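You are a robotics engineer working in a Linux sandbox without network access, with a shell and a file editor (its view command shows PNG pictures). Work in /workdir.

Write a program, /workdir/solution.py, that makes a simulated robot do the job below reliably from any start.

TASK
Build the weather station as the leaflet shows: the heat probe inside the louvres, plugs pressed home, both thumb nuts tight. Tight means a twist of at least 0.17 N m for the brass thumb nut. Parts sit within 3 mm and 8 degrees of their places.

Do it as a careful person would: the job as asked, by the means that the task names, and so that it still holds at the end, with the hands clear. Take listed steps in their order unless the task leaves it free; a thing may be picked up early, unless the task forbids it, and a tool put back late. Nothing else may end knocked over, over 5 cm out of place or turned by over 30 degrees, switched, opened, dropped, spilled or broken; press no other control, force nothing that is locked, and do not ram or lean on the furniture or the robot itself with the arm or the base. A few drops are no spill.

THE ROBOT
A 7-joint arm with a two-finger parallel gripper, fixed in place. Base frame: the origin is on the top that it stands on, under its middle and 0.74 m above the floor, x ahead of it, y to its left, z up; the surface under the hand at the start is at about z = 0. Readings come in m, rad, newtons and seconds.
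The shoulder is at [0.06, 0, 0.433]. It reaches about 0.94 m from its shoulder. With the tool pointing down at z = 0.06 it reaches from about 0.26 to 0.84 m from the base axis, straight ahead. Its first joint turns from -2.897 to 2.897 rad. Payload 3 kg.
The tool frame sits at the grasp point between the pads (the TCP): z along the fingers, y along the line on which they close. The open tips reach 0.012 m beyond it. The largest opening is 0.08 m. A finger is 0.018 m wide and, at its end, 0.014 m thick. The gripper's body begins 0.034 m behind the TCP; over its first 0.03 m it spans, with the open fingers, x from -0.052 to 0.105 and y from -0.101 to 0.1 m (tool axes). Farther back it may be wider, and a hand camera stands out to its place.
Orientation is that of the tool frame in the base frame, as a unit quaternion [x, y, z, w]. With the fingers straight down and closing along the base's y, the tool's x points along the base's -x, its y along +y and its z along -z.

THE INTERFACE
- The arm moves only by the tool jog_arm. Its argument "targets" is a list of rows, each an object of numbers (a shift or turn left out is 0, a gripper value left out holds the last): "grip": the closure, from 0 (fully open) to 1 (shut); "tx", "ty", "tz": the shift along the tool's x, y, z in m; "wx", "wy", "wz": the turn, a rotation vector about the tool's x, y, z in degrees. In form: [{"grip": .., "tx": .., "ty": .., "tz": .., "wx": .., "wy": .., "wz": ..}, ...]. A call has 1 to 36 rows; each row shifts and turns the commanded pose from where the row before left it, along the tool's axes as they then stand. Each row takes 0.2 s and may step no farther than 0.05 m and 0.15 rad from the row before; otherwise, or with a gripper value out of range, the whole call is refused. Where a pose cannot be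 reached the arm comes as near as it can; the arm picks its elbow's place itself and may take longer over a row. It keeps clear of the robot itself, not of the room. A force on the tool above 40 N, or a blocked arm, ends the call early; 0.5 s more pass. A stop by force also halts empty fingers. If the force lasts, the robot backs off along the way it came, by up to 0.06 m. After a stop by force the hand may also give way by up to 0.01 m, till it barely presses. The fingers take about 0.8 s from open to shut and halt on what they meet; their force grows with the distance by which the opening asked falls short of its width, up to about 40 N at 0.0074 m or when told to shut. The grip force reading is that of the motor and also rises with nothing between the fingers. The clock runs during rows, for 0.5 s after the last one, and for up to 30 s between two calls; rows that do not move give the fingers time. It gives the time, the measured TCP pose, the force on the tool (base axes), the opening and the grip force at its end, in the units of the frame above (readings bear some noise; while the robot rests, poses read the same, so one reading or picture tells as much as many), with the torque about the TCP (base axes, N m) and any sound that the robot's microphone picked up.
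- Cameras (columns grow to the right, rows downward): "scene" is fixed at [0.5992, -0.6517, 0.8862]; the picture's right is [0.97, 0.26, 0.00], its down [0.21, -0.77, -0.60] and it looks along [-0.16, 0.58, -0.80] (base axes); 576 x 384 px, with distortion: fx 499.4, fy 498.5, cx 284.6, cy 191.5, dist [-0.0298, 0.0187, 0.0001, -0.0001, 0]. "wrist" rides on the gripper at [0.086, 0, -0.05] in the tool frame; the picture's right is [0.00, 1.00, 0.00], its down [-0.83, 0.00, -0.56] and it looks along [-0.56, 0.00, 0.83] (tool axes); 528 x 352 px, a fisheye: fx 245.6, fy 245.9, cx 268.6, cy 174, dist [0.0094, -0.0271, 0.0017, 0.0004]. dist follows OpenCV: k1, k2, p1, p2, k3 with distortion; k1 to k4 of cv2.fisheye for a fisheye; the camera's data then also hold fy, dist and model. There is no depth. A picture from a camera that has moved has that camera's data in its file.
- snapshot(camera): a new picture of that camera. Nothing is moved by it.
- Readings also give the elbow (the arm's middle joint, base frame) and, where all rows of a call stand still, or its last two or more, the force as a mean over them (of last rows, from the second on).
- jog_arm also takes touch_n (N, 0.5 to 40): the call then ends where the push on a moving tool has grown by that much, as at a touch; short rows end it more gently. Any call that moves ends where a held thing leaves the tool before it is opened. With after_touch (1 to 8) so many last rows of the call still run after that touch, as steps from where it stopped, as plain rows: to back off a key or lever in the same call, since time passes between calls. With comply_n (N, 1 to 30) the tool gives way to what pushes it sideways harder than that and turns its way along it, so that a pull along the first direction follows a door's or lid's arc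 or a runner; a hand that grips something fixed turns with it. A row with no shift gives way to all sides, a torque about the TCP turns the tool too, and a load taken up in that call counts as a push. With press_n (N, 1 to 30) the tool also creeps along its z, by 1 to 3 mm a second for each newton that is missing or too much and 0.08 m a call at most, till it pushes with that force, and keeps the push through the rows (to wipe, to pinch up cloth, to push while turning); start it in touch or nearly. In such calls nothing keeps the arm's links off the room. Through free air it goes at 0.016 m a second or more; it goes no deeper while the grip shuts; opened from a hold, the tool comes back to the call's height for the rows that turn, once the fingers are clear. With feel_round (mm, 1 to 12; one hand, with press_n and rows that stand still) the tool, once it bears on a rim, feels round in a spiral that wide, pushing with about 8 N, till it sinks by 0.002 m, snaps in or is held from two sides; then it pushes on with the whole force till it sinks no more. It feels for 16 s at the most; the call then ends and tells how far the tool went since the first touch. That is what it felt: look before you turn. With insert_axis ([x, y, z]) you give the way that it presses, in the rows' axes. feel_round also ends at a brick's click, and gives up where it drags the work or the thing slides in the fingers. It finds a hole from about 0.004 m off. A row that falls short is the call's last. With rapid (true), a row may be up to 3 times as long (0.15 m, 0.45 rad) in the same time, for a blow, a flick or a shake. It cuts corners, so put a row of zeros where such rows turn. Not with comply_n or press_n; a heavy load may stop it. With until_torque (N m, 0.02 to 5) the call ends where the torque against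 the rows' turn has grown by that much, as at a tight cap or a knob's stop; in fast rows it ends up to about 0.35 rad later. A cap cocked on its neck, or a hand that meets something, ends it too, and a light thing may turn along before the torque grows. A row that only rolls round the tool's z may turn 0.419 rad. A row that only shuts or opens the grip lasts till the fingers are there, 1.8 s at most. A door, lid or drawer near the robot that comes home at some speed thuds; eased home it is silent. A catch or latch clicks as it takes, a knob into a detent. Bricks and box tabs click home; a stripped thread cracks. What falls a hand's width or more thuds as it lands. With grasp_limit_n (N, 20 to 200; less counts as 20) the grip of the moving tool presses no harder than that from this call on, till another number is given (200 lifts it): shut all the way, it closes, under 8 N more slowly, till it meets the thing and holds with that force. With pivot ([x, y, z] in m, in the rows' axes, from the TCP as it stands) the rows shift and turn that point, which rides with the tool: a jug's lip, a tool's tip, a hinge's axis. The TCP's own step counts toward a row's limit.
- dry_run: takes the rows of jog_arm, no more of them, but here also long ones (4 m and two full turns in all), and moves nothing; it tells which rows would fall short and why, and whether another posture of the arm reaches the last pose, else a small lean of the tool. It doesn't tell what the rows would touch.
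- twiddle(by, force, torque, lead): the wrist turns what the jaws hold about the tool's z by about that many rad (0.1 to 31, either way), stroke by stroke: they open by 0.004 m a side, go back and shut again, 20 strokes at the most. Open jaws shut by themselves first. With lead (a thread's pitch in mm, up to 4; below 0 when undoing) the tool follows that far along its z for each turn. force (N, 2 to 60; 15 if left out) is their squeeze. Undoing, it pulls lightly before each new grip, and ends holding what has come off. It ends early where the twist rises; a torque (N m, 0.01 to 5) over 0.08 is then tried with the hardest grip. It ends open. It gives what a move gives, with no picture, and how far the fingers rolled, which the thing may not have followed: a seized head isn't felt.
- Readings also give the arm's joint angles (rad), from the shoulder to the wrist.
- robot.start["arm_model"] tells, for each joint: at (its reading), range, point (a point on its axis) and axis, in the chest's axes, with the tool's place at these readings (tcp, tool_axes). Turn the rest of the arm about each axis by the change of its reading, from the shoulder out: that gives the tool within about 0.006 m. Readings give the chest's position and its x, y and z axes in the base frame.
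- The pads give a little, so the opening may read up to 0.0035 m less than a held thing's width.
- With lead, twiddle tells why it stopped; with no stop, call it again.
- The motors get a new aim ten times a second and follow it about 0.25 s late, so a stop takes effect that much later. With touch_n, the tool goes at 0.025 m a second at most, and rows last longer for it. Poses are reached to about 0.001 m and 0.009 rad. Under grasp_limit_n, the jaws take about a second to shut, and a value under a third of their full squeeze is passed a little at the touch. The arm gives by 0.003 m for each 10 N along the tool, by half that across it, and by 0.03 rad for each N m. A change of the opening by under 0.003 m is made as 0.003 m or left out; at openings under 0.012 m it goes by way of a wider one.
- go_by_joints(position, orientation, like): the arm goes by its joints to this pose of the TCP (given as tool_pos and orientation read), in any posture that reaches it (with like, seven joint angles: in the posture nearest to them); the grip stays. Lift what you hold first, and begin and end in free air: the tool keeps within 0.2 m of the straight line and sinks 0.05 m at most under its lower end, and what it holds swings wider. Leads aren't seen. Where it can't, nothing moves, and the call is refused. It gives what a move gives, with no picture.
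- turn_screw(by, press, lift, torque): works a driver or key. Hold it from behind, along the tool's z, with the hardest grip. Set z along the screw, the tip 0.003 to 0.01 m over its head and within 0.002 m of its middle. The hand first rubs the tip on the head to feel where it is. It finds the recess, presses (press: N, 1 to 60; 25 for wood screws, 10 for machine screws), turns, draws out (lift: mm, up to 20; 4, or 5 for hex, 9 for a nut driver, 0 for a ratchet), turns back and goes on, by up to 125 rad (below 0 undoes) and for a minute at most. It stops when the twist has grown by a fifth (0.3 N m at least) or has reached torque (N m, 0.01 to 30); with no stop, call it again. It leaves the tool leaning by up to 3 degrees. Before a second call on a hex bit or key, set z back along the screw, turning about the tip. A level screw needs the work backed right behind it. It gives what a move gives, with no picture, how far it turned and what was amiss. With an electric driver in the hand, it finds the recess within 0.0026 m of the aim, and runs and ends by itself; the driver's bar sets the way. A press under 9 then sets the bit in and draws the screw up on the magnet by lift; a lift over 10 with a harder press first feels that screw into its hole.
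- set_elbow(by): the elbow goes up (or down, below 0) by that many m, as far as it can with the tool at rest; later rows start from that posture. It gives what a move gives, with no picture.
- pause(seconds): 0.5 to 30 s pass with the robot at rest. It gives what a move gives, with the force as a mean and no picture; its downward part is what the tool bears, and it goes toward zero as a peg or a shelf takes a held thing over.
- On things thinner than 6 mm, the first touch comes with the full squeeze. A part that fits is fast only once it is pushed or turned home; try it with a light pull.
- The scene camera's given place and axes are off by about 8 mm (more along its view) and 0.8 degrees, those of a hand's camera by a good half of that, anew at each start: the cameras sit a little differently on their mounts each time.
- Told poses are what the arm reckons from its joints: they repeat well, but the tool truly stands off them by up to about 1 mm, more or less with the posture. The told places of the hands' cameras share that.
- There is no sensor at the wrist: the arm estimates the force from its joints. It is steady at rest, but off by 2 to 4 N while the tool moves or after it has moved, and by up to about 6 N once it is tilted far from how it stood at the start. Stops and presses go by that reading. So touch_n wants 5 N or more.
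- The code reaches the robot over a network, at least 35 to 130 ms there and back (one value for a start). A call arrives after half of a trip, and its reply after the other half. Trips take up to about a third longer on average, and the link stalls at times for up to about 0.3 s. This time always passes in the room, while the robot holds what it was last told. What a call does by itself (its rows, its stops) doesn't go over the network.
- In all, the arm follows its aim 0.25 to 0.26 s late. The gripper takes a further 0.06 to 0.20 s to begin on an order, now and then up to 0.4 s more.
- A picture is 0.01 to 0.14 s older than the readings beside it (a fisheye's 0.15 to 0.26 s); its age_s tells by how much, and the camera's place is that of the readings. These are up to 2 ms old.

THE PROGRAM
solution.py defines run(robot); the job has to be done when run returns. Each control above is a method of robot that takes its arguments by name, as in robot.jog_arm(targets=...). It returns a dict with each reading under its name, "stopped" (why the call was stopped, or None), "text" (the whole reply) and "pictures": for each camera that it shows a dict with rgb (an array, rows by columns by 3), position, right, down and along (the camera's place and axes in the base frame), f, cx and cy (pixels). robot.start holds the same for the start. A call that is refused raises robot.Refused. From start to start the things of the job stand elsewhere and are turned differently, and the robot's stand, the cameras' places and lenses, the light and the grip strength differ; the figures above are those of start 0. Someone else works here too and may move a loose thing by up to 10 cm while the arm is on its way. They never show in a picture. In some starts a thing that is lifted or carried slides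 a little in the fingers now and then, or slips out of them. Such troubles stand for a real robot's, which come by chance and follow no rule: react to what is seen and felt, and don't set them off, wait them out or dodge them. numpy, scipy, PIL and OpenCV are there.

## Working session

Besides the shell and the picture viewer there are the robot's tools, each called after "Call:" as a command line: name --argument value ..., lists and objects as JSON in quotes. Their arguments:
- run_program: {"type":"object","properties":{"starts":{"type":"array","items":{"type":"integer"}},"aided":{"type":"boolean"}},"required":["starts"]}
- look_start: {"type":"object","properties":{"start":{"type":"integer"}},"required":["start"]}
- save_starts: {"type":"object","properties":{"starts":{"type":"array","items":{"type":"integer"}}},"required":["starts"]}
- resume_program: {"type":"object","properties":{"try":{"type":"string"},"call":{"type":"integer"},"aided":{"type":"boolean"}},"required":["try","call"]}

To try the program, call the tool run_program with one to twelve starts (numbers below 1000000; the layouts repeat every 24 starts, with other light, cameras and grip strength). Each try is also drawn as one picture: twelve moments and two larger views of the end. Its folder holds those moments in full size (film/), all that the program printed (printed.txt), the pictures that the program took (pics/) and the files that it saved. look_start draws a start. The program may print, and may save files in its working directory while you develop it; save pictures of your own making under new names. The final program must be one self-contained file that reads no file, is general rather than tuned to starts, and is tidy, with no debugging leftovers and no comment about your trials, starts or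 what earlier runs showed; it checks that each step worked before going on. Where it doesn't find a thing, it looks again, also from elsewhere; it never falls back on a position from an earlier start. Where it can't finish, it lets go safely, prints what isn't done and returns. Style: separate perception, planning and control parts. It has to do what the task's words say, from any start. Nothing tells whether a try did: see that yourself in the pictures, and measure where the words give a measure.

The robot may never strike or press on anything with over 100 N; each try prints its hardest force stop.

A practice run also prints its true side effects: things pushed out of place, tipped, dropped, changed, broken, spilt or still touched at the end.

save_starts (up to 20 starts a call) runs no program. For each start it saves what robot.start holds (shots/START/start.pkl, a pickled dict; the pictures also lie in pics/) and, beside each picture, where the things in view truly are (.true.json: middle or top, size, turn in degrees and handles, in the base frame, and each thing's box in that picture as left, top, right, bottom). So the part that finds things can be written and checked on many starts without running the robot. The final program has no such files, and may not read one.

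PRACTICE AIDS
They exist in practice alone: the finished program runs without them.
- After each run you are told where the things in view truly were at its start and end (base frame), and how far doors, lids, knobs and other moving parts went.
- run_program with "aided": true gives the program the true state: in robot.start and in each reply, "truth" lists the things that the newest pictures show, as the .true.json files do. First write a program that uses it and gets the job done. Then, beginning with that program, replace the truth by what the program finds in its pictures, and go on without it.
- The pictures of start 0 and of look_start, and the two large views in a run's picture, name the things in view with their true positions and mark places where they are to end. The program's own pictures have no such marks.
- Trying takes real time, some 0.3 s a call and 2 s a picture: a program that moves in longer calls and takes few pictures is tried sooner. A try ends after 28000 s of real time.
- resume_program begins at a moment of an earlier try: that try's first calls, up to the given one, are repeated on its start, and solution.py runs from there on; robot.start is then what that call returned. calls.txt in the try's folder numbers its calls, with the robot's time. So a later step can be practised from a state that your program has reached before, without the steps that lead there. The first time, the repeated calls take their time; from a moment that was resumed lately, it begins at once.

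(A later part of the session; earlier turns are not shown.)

Call:
run_program --starts '[192,195,197,202,204,206,208,211,213,214]'

```text
start 192: the program ran to its end; ended at 1738 s after 824 calls; force stops 0; side effects: none; picture: runs/025_start192/film.png
truly, at the start (base frame, m): purple cell pack middle [0.447, -0.251, 0.015], turned -91.0 degrees; screen louvre middle [0.189, -0.062, 0.008], turned 20.0 degrees; screen louvre middle [0.281, 0.144, 0.014], turned -45.0 degrees; screen louvre middle [0.348, 0.211, 0.014], turned -45.0 degrees; screen louvre middle [0.31, 0.015, 0.014], turned 45.0 degrees; screen louvre middle [0.408, 0.112, 0.014], turned 45.0 degrees; screen roof middle [0.516, 0.064, 0.021], turned -45.0 degrees; cup wheel middle [0.761, -0.154, 0.022], turned 89.0 degrees; wind vane middle [0.671, -0.045, 0.022], turned -52.0 degrees; heat probe middle [0.509, -0.233, 0.039], turned -45.0 degrees; smoke sniffer middle [0.384, -0.12, 0.019], turned -145.0 degrees; logger board middle [0.576, -0.222, 0.016], turned 155.0 degrees; radio module middle [0.622, -0.191, 0.014], turned -77.0 degrees; brass thumb nut middle [0.259, -0.17, 0.007], turned -48.0 degrees; brass thumb nut middle [0.349, -0.086, 0.013], turned 126.0 degrees; cross arm middle [0.615, -0.035, 0.037], turned -45.0 degrees
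truly, at the end (base frame, m): purple cell pack middle [0.507, -0.137, 0.03], turned -44.0 degrees; screen louvre middle [0.436, -0.034, 0.095], turned -44.0 degrees; screen louvre middle [0.437, -0.034, 0.065], turned -44.0 degrees; screen louvre middle [0.437, -0.034, 0.05], turned -44.0 degrees; screen louvre middle [0.436, -0.034, 0.08], turned -44.0 degrees; screen louvre middle [0.437, -0.034, 0.035], turned -44.0 degrees; screen roof middle [0.436, -0.034, 0.117], turned -44.0 degrees; cup wheel middle [0.396, -0.005, 0.182], turned -164.0 degrees; wind vane middle [0.473, -0.069, 0.182], turned -45.0 degrees; smoke sniffer middle [0.407, -0.064, 0.03], turned 174.0 degrees; logger board middle [0.48, -0.104, 0.03], turned -44.0 degrees; radio module middle [0.48, -0.104, 0.044], turned 137.0 degrees; brass thumb nut middle [0.463, -0.059, 0.125], turned -63.0 degrees; brass thumb nut middle [0.411, -0.008, 0.125], turned 19.0 degrees; cross arm middle [0.436, -0.034, 0.148], turned -44.0 degrees; stub aerial middle [0.519, -0.058, 0.059], turned -60.0 degrees
The weather station is built.

start 195: the program ran to its end; ended at 1755 s after 850 calls; force stops 0; side effects: none; picture: runs/025_start195/film.png
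truly, at the start (base frame, m): purple cell pack middle [0.678, 0.16, 0.017], turned 145.0 degrees; screen louvre middle [0.34, 0.162, 0.011], turned 86.0 degrees; screen louvre middle [0.147, 0.3, 0.014], turned 0.0 degrees; screen louvre middle [0.172, 0.413, 0.014], turned -70.0 degrees; screen louvre middle [0.367, 0.028, 0.008], turned -95.0 degrees; screen louvre middle [0.259, 0.368, 0.014], turned 90.0 degrees; screen roof middle [0.37, 0.41, 0.021], turned 0.0 degrees; cup wheel middle [0.718, 0.487, 0.017], turned 59.0 degrees; wind vane middle [0.619, 0.435, 0.022], turned -45.0 degrees; heat probe middle [0.575, 0.195, 0.039], turned 0.0 degrees; smoke sniffer middle [0.508, 0.101, 0.013], turned -133.0 degrees; logger board middle [0.562, 0.242, 0.016], turned 17.0 degrees; radio module middle [0.621, 0.25, 0.014], turned 84.0 degrees; brass thumb nut middle [0.442, 0.086, 0.007], turned 108.0 degrees; brass thumb nut middle [0.747, 0.196, 0.013], turned 11.0 degrees; cross arm middle [0.51, 0.41, 0.037], turned 0.0 degrees
truly, at the end (base frame, m): purple cell pack middle [0.507, 0.262, 0.027], turned 0.0 degrees; screen louvre middle [0.384, 0.285, 0.065], turned 0.0 degrees; screen louvre middle [0.384, 0.286, 0.08], turned 0.0 degrees; screen louvre middle [0.384, 0.286, 0.035], turned 180.0 degrees; screen louvre middle [0.385, 0.286, 0.095], turned -180.0 degrees; screen louvre middle [0.384, 0.286, 0.05], turned 0.0 degrees; screen roof middle [0.385, 0.286, 0.117], turned 0.0 degrees; cup wheel middle [0.335, 0.278, 0.182], turned -120.0 degrees; wind vane middle [0.435, 0.286, 0.182], turned 0.0 degrees; smoke sniffer middle [0.384, 0.243, 0.03], turned -138.0 degrees; logger board middle [0.464, 0.266, 0.03], turned 0.0 degrees; radio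 module middle [0.464, 0.266, 0.044], turned 1.0 degrees; brass thumb nut middle [0.348, 0.286, 0.125], turned 65.0 degrees; brass thumb nut middle [0.42, 0.286, 0.125], turned 175.0 degrees; cross arm middle [0.385, 0.286, 0.148], turned 0.0 degrees; stub aerial middle [0.46, 0.326, 0.059], turned -16.0 degrees
The weather station is built.

start 197: the program ran to its end; ended at 1906 s after 890 calls; force stops 0; side effects: none; picture: runs/025_start197/film.png
truly, at the start (base frame, m): purple cell pack middle [0.714, 0.008, 0.011], turned 175.0 degrees; screen louvre middle [0.197, 0.205, 0.014], turned 0.0 degrees; screen louvre middle [0.197, 0.3, 0.014], turned 0.0 degrees; screen louvre middle [0.197, 0.395, 0.014], turned 0.0 degrees; screen louvre middle [0.309, 0.23, 0.014], turned 90.0 degrees; screen louvre middle [0.309, 0.368, 0.014], turned 90.0 degrees; screen roof middle [0.42, 0.41, 0.021], turned 0.0 degrees; cup wheel middle [0.757, 0.486, 0.018], turned 72.0 degrees; wind vane middle [0.642, 0.327, 0.022], turned -7.0 degrees; heat probe middle [0.625, 0.195, 0.039], turned 0.0 degrees; smoke sniffer middle [0.803, 0.215, 0.019], turned -141.0 degrees; logger board middle [0.63, 0.275, 0.019], turned 0.0 degrees; radio module middle [0.671, 0.412, 0.014], turned 137.0 degrees; brass thumb nut middle [0.386, 0.172, 0.013], turned -42.0 degrees; brass thumb nut middle [0.365, 0.041, 0.007], turned -163.0 degrees; cross arm middle [0.56, 0.41, 0.037], turned 0.0 degrees
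truly, at the end (base frame, m): purple cell pack middle [0.556, 0.263, 0.027], turned 0.0 degrees; screen louvre middle [0.434, 0.286, 0.08], turned 180.0 degrees; screen louvre middle [0.434, 0.287, 0.065], turned 0.0 degrees; screen louvre middle [0.433, 0.287, 0.05], turned 0.0 degrees; screen louvre middle [0.434, 0.286, 0.095], turned 180.0 degrees; screen louvre middle [0.434, 0.286, 0.035], turned 0.0 degrees; screen roof middle [0.434, 0.286, 0.117], turned 0.0 degrees; cup wheel middle [0.383, 0.294, 0.182], turned 120.0 degrees; wind vane middle [0.484, 0.286, 0.182], turned 0.0 degrees; smoke sniffer middle [0.434, 0.244, 0.03], turned -52.0 degrees; logger board middle [0.514, 0.267, 0.03], turned 0.0 degrees; radio module middle [0.514, 0.267, 0.044], turned -179.0 degrees; brass thumb nut middle [0.398, 0.287, 0.125], turned -97.0 degrees; brass thumb nut middle [0.47, 0.287, 0.125], turned 162.0 degrees; cross arm middle [0.434, 0.286, 0.148], turned 0.0 degrees; stub aerial middle [0.51, 0.327, 0.059], turned -15.0 degrees
The weather station is built.

start 202: the program ran to its end; ended at 1512 s after 727 calls; force stops 0; side effects: none; picture: runs/025_start202/film.png
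truly, at the start (base frame, m): purple cell pack middle [0.613, 0.032, 0.011], turned -70.0 degrees; screen louvre middle [0.348, 0.089, 0.008], turned -145.0 degrees; screen louvre middle [0.147, 0.3, 0.014], turned 0.0 degrees; screen louvre middle [0.147, 0.395, 0.014], turned 0.0 degrees; screen louvre middle [0.259, 0.23, 0.014], turned 90.0 degrees; screen louvre middle [0.259, 0.368, 0.014], turned 90.0 degrees; screen roof middle [0.37, 0.41, 0.021], turned 0.0 degrees; cup wheel middle [0.727, 0.395, 0.022], turned 148.0 degrees; wind vane middle [0.613, 0.394, 0.022], turned 174.0 degrees; heat probe middle [0.575, 0.195, 0.039], turned 0.0 degrees; smoke sniffer middle [0.506, 0.109, 0.013], turned -57.0 degrees; logger board middle [0.58, 0.275, 0.019], turned 0.0 degrees; radio module middle [0.602, 0.33, 0.014], turned 118.0 degrees; brass thumb nut middle [0.451, 0.143, 0.01], turned -5.0 degrees; brass thumb nut middle [0.702, 0.102, 0.007], turned -65.0 degrees; cross arm middle [0.51, 0.41, 0.037], turned 0.0 degrees
truly, at the end (base frame, m): purple cell pack middle [0.506, 0.261, 0.027], turned 1.0 degrees; screen louvre middle [0.384, 0.286, 0.095], turned -180.0 degrees; screen louvre middle [0.384, 0.286, 0.065], turned 0.0 degrees; screen louvre middle [0.384, 0.286, 0.05], turned 0.0 degrees; screen louvre middle [0.384, 0.286, 0.08], turned 0.0 degrees; screen louvre middle [0.384, 0.286, 0.035], turned 0.0 degrees; screen roof middle [0.384, 0.285, 0.117], turned 0.0 degrees; cup wheel middle [0.346, 0.287, 0.182], turned 1.0 degrees; wind vane middle [0.434, 0.286, 0.182], turned 0.0 degrees; smoke sniffer middle [0.384, 0.243, 0.03], turned -66.0 degrees; logger board middle [0.464, 0.266, 0.03], turned 180.0 degrees; radio module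 middle [0.464, 0.266, 0.044], turned 1.0 degrees; brass thumb nut middle [0.348, 0.286, 0.125], turned -114.0 degrees; brass thumb nut middle [0.42, 0.286, 0.125], turned -97.0 degrees; cross arm middle [0.384, 0.285, 0.148], turned 0.0 degrees; stub aerial middle [0.46, 0.326, 0.059], turned -15.0 degrees
The weather station is built.

start 204: the program ran to its end; ended at 1743 s after 823 calls; force stops 0; side effects: none; picture: runs/025_start204/film.png
truly, at the start (base frame, m): purple cell pack middle [0.724, 0.143, 0.016], turned -180.0 degrees; screen louvre middle [0.197, 0.205, 0.014], turned 0.0 degrees; screen louvre middle [0.197, 0.3, 0.014], turned 0.0 degrees; screen louvre middle [0.197, 0.395, 0.014], turned 0.0 degrees; screen louvre middle [0.328, 0.148, 0.011], turned -68.0 degrees; screen louvre middle [0.309, 0.368, 0.014], turned 90.0 degrees; screen roof middle [0.422, 0.424, 0.021], turned -21.0 degrees; cup wheel middle [0.749, 0.401, 0.022], turned -94.0 degrees; wind vane middle [0.657, 0.374, 0.022], turned 90.0 degrees; heat probe middle [0.625, 0.195, 0.039], turned 0.0 degrees; smoke sniffer middle [0.772, 0.214, 0.019], turned -68.0 degrees; logger board middle [0.63, 0.275, 0.019], turned 0.0 degrees; radio module middle [0.69, 0.275, 0.016], turned 0.0 degrees; brass thumb nut middle [0.55, 0.02, 0.007], turned -113.0 degrees; brass thumb nut middle [0.593, 0.142, 0.008], turned 19.0 degrees; cross arm middle [0.56, 0.41, 0.037], turned 0.0 degrees
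truly, at the end (base frame, m): purple cell pack middle [0.556, 0.262, 0.027], turned 0.0 degrees; screen louvre middle [0.435, 0.287, 0.095], turned 179.0 degrees; screen louvre middle [0.435, 0.287, 0.065], turned -1.0 degrees; screen louvre middle [0.435, 0.287, 0.05], turned 0.0 degrees; screen louvre middle [0.435, 0.287, 0.08], turned 179.0 degrees; screen louvre middle [0.435, 0.287, 0.035], turned 0.0 degrees; screen roof middle [0.435, 0.287, 0.117], turned -1.0 degrees; cup wheel middle [0.384, 0.294, 0.182], turned 120.0 degrees; wind vane middle [0.485, 0.286, 0.182], turned -1.0 degrees; smoke sniffer middle [0.434, 0.244, 0.03], turned 45.0 degrees; logger board middle [0.514, 0.266, 0.03], turned 0.0 degrees; radio module middle [0.514, 0.266, 0.044], turned -179.0 degrees; brass thumb nut middle [0.398, 0.287, 0.125], turned -128.0 degrees; brass thumb nut middle [0.47, 0.286, 0.125], turned 86.0 degrees; cross arm middle [0.435, 0.287, 0.148], turned -1.0 degrees; stub aerial middle [0.511, 0.326, 0.059], turned -16.0 degrees
The weather station is built.

start 206: the program ran to its end; ended at 1717 s after 852 calls; force stops 0; side effects: none; picture: runs/025_start206/film.png
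truly, at the start (base frame, m): purple cell pack middle [0.674, -0.366, 0.017], turned 18.0 degrees; screen louvre middle [0.249, 0.041, 0.014], turned -45.0 degrees; screen louvre middle [0.316, 0.108, 0.014], turned -45.0 degrees; screen louvre middle [0.407, 0.2, 0.014], turned 40.0 degrees; screen louvre middle [0.228, -0.124, 0.008], turned -19.0 degrees; screen louvre middle [0.443, 0.077, 0.014], turned 45.0 degrees; screen roof middle [0.552, 0.028, 0.021], turned -45.0 degrees; cup wheel middle [0.793, -0.238, 0.022], turned -62.0 degrees; wind vane middle [0.67, -0.173, 0.022], turned -161.0 degrees; heat probe middle [0.544, -0.269, 0.039], turned -45.0 degrees; smoke sniffer middle [0.506, -0.287, 0.019], turned -122.0 degrees; logger board middle [0.605, -0.216, 0.019], turned -45.0 degrees; radio module middle [0.647, -0.258, 0.016], turned -45.0 degrees; brass thumb nut middle [0.374, -0.11, 0.013], turned -10.0 degrees; brass thumb nut middle [0.439, -0.211, 0.013], turned -85.0 degrees; cross arm middle [0.651, -0.071, 0.037], turned -45.0 degrees
truly, at the end (base frame, m): purple cell pack middle [0.548, -0.164, 0.027], turned -41.0 degrees; screen louvre middle [0.473, -0.066, 0.08], turned -41.0 degrees; screen louvre middle [0.473, -0.066, 0.05], turned -41.0 degrees; screen louvre middle [0.472, -0.066, 0.035], turned -41.0 degrees; screen louvre middle [0.473, -0.066, 0.065], turned -42.0 degrees; screen louvre middle [0.473, -0.066, 0.095], turned -41.0 degrees; screen roof middle [0.473, -0.066, 0.117], turned -41.0 degrees; cup wheel middle [0.431, -0.039, 0.182], turned -163.0 degrees; wind vane middle [0.511, -0.099, 0.182], turned -41.0 degrees; smoke sniffer middle [0.444, -0.098, 0.03], turned -130.0 degrees; logger board middle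 [0.519, -0.134, 0.03], turned -41.0 degrees; radio module middle [0.519, -0.134, 0.044], turned -42.0 degrees; brass thumb nut middle [0.5, -0.09, 0.125], turned -102.0 degrees; brass thumb nut middle [0.446, -0.042, 0.125], turned -160.0 degrees; cross arm middle [0.473, -0.066, 0.148], turned -41.0 degrees; stub aerial middle [0.556, -0.086, 0.059], turned -57.0 degrees
The weather station is built.

start 208: the program ran to its end; ended at 1597 s after 765 calls; force stops 0; side effects: none; picture: runs/025_start208/film.png
truly, at the start (base frame, m): purple cell pack middle [0.754, 0.144, 0.016], turned -40.0 degrees; screen louvre middle [0.287, 0.06, 0.008], turned 132.0 degrees; screen louvre middle [0.147, 0.3, 0.014], turned 0.0 degrees; screen louvre middle [0.147, 0.395, 0.014], turned 0.0 degrees; screen louvre middle [0.423, 0.067, 0.008], turned 121.0 degrees; screen louvre middle [0.259, 0.368, 0.014], turned 90.0 degrees; screen roof middle [0.37, 0.41, 0.021], turned 0.0 degrees; cup wheel middle [0.728, 0.383, 0.022], turned -57.0 degrees; wind vane middle [0.607, 0.374, 0.022], turned 90.0 degrees; heat probe middle [0.575, 0.195, 0.039], turned 0.0 degrees; smoke sniffer middle [0.591, 0.154, 0.019], turned 132.0 degrees; logger board middle [0.58, 0.275, 0.019], turned 0.0 degrees; radio module middle [0.486, 0.365, 0.014], turned -82.0 degrees; brass thumb nut middle [0.631, 0.159, 0.013], turned -3.0 degrees; brass thumb nut middle [0.537, 0.074, 0.007], turned -108.0 degrees; cross arm middle [0.51, 0.41, 0.037], turned 0.0 degrees
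truly, at the end (base frame, m): purple cell pack middle [0.506, 0.262, 0.027], turned 0.0 degrees; screen louvre middle [0.384, 0.285, 0.095], turned -180.0 degrees; screen louvre middle [0.384, 0.285, 0.08], turned 0.0 degrees; screen louvre middle [0.384, 0.285, 0.05], turned 0.0 degrees; screen louvre middle [0.384, 0.286, 0.065], turned -180.0 degrees; screen louvre middle [0.384, 0.285, 0.035], turned 0.0 degrees; screen roof middle [0.383, 0.285, 0.117], turned 0.0 degrees; cup wheel middle [0.332, 0.291, 0.182], turned 121.0 degrees; wind vane middle [0.434, 0.286, 0.182], turned 1.0 degrees; smoke sniffer middle [0.384, 0.242, 0.03], turned 87.0 degrees; logger board middle [0.463, 0.265, 0.03], turned 0.0 degrees; radio module middle [0.463, 0.265, 0.044], turned -1.0 degrees; brass thumb nut middle [0.419, 0.285, 0.125], turned 43.0 degrees; brass thumb nut middle [0.347, 0.285, 0.125], turned -154.0 degrees; cross arm middle [0.383, 0.285, 0.148], turned 1.0 degrees; stub aerial middle [0.459, 0.325, 0.059], turned -16.0 degrees
The weather station is built.

start 211: the program ran to its end; ended at 2042 s after 848 calls; force stops 0; side effects: none; picture: runs/025_start211/film.png
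truly, at the start (base frame, m): purple cell pack middle [0.502, 0.176, 0.017], turned -51.0 degrees; screen louvre middle [0.197, 0.205, 0.014], turned 0.0 degrees; screen louvre middle [0.197, 0.3, 0.014], turned 0.0 degrees; screen louvre middle [0.197, 0.395, 0.014], turned 0.0 degrees; screen louvre middle [0.309, 0.23, 0.014], turned 90.0 degrees; screen louvre middle [0.309, 0.368, 0.014], turned 90.0 degrees; screen roof middle [0.42, 0.41, 0.021], turned 0.0 degrees; cup wheel middle [0.783, 0.457, 0.022], turned 53.0 degrees; wind vane middle [0.634, 0.345, 0.022], turned 4.0 degrees; heat probe middle [0.625, 0.195, 0.039], turned 0.0 degrees; smoke sniffer middle [0.581, 0.14, 0.013], turned 161.0 degrees; logger board middle [0.63, 0.275, 0.019], turned 0.0 degrees; radio module middle [0.688, 0.256, 0.015], turned 157.0 degrees; brass thumb nut middle [0.394, 0.16, 0.013], turned -6.0 degrees; brass thumb nut middle [0.413, 0.103, 0.007], turned 2.0 degrees; cross arm middle [0.56, 0.41, 0.037], turned 0.0 degrees
truly, at the end (base frame, m): purple cell pack middle [0.556, 0.258, 0.027], turned -1.0 degrees; screen louvre middle [0.435, 0.284, 0.08], turned -1.0 degrees; screen louvre middle [0.435, 0.284, 0.065], turned -1.0 degrees; screen louvre middle [0.435, 0.283, 0.095], turned 179.0 degrees; screen louvre middle [0.435, 0.283, 0.05], turned -1.0 degrees; screen louvre middle [0.434, 0.284, 0.035], turned -1.0 degrees; screen roof middle [0.435, 0.284, 0.117], turned -1.0 degrees; cup wheel middle [0.535, 0.02, 0.016], turned 134.0 degrees; wind vane middle [0.635, 0.345, 0.022], turned 4.0 degrees; smoke sniffer middle [0.434, 0.241, 0.03], turned -168.0 degrees; logger board middle [0.514, 0.263, 0.03], turned -1.0 degrees; radio module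 middle [0.514, 0.263, 0.044], turned 180.0 degrees; brass thumb nut middle [0.471, 0.283, 0.125], turned -88.0 degrees; brass thumb nut middle [0.399, 0.285, 0.125], turned -35.0 degrees; cross arm middle [0.561, 0.41, 0.037], turned 0.0 degrees; stub aerial middle [0.534, 0.295, 0.022], turned -12.0 degrees
Stopped, because there is no way to it.
Not done: stub aerial, cross arm, wind vane, cup wheel.

start 213: the program ran to its end; ended at 1820 s after 885 calls; force stops 0; side effects: none; picture: runs/025_start213/film.png
truly, at the start (base frame, m): purple cell pack middle [0.743, 0.208, 0.017], turned -73.0 degrees; screen louvre middle [0.298, 0.045, 0.008], turned 126.0 degrees; screen louvre middle [0.147, 0.3, 0.014], turned 0.0 degrees; screen louvre middle [0.132, 0.478, 0.011], turned -149.0 degrees; screen louvre middle [0.259, 0.23, 0.014], turned 90.0 degrees; screen louvre middle [0.259, 0.368, 0.014], turned 90.0 degrees; screen roof middle [0.37, 0.41, 0.021], turned 0.0 degrees; cup wheel middle [0.707, 0.48, 0.016], turned 180.0 degrees; wind vane middle [0.607, 0.374, 0.022], turned 90.0 degrees; heat probe middle [0.575, 0.195, 0.039], turned 0.0 degrees; smoke sniffer middle [0.55, 0.158, 0.019], turned 159.0 degrees; logger board middle [0.559, 0.298, 0.017], turned 17.0 degrees; radio module middle [0.568, 0.371, 0.014], turned -89.0 degrees; brass thumb nut middle [0.558, 0.039, 0.007], turned 77.0 degrees; brass thumb nut middle [0.429, 0.088, 0.007], turned 103.0 degrees; cross arm middle [0.51, 0.41, 0.037], turned 0.0 degrees
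truly, at the end (base frame, m): purple cell pack middle [0.506, 0.262, 0.027], turned 0.0 degrees; screen louvre middle [0.384, 0.285, 0.095], turned 180.0 degrees; screen louvre middle [0.384, 0.286, 0.065], turned 0.0 degrees; screen louvre middle [0.384, 0.286, 0.05], turned 180.0 degrees; screen louvre middle [0.384, 0.286, 0.08], turned 0.0 degrees; screen louvre middle [0.384, 0.286, 0.035], turned 0.0 degrees; screen roof middle [0.384, 0.286, 0.117], turned 0.0 degrees; cup wheel middle [0.333, 0.292, 0.182], turned 121.0 degrees; wind vane middle [0.434, 0.286, 0.181], turned 0.0 degrees; smoke sniffer middle [0.384, 0.243, 0.03], turned 142.0 degrees; logger board middle [0.464, 0.266, 0.03], turned -180.0 degrees; radio module middle [0.464, 0.266, 0.044], turned -180.0 degrees; brass thumb nut middle [0.348, 0.286, 0.125], turned 68.0 degrees; brass thumb nut middle [0.42, 0.286, 0.125], turned 69.0 degrees; cross arm middle [0.384, 0.286, 0.148], turned 0.0 degrees; stub aerial middle [0.46, 0.326, 0.059], turned -16.0 degrees
The weather station is built.

start 214: the program ran to its end; ended at 1533 s after 744 calls; force stops 0; side effects: none; picture: runs/025_start214/film.png
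truly, at the start (base frame, m): purple cell pack middle [0.509, 0.142, 0.016], turned 152.0 degrees; screen louvre middle [0.299, 0.02, 0.008], turned 70.0 degrees; screen louvre middle [0.097, 0.3, 0.014], turned 0.0 degrees; screen louvre middle [0.108, 0.396, 0.014], turned -94.0 degrees; screen louvre middle [0.209, 0.23, 0.014], turned 90.0 degrees; screen louvre middle [0.209, 0.368, 0.014], turned 90.0 degrees; screen roof middle [0.32, 0.41, 0.021], turned 0.0 degrees; cup wheel middle [0.658, 0.42, 0.022], turned -7.0 degrees; wind vane middle [0.574, 0.343, 0.022], turned -73.0 degrees; heat probe middle [0.525, 0.195, 0.039], turned 0.0 degrees; smoke sniffer middle [0.471, 0.04, 0.013], turned -170.0 degrees; logger board middle [0.523, 0.236, 0.016], turned 103.0 degrees; radio module middle [0.529, 0.321, 0.014], turned 7.0 degrees; brass thumb nut middle [0.31, 0.142, 0.008], turned -139.0 degrees; brass thumb nut middle [0.687, 0.101, 0.007], turned 151.0 degrees; cross arm middle [0.46, 0.41, 0.037], turned 0.0 degrees
truly, at the end (base frame, m): purple cell pack middle [0.456, 0.261, 0.027], turned -1.0 degrees; screen louvre middle [0.333, 0.285, 0.065], turned 0.0 degrees; screen louvre middle [0.334, 0.285, 0.095], turned 180.0 degrees; screen louvre middle [0.334, 0.286, 0.035], turned -180.0 degrees; screen louvre middle [0.334, 0.285, 0.08], turned 180.0 degrees; screen louvre middle [0.334, 0.285, 0.05], turned 0.0 degrees; screen roof middle [0.334, 0.285, 0.117], turned 0.0 degrees; cup wheel middle [0.284, 0.277, 0.182], turned -120.0 degrees; wind vane middle [0.384, 0.285, 0.182], turned 0.0 degrees; smoke sniffer middle [0.334, 0.242, 0.03], turned -83.0 degrees; logger board middle [0.414, 0.265, 0.03], turned 179.0 degrees; radio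 module middle [0.414, 0.265, 0.044], turned 180.0 degrees; brass thumb nut middle [0.298, 0.285, 0.125], turned 160.0 degrees; brass thumb nut middle [0.37, 0.285, 0.125], turned 131.0 degrees; cross arm middle [0.334, 0.285, 0.148], turned 0.0 degrees; stub aerial middle [0.41, 0.325, 0.059], turned -29.0 degrees
The weather station is built.
```

```bash
cd /workdir; md5sum solution.py; ls runs/025_start192 runs/025_start192/film; ls runs/025_start192/pics | tail -20; for s in 192 195 197 202 204 206 208 211 213 214; do echo $s $(grep -c -i "left the tool" runs/025_start$s/calls.txt) $(grep -c -i "thud" runs/025_start$s/calls.txt) $(wc -l < runs/025_start$s/calls.txt); done; head -5 runs/025_start192/calls.txt; cat runs/025_start211/printed.txt
```

```text
ffafe97742da33465b8d129167718273  solution.py
runs/025_start192:
calls.txt
film
film.png
pics
printed.txt
solution.py

runs/025_start192/film:
00_0s.png
01_46s.png
02_118s.png
03_181s.png
04_274s.png
05_383s.png
06_594s.png
07_830s.png
08_1086s.png
09_1283s.png
10_1502s.png
11_1738s.png
847_wrist.json
847_wrist.png
849_wrist.json
849_wrist.png
851_wrist.json
851_wrist.png
854_wrist.json
854_wrist.png
860_wrist.json
860_wrist.png
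862_wrist.json
862_wrist.png
864_wrist.json
864_wrist.png
866_wrist.json
866_wrist.png
879_wrist.json
879_wrist.png
881_wrist.json
881_wrist.png
192 0 0 824
195 0 0 850
197 0 0 890
202 0 0 727
204 0 0 823
206 0 0 852
208 0 0 765
211 0 0 848
213 0 0 885
214 0 0 744
1 0.1 s snapshot
2 3.9 s jog_arm
3 4.0 s snapshot
4 9.4 s jog_arm
5 9.5 s snapshot
Stopped, because there is no way to it.
Not done: stub aerial, cross arm, wind vane, cup wheel.
```

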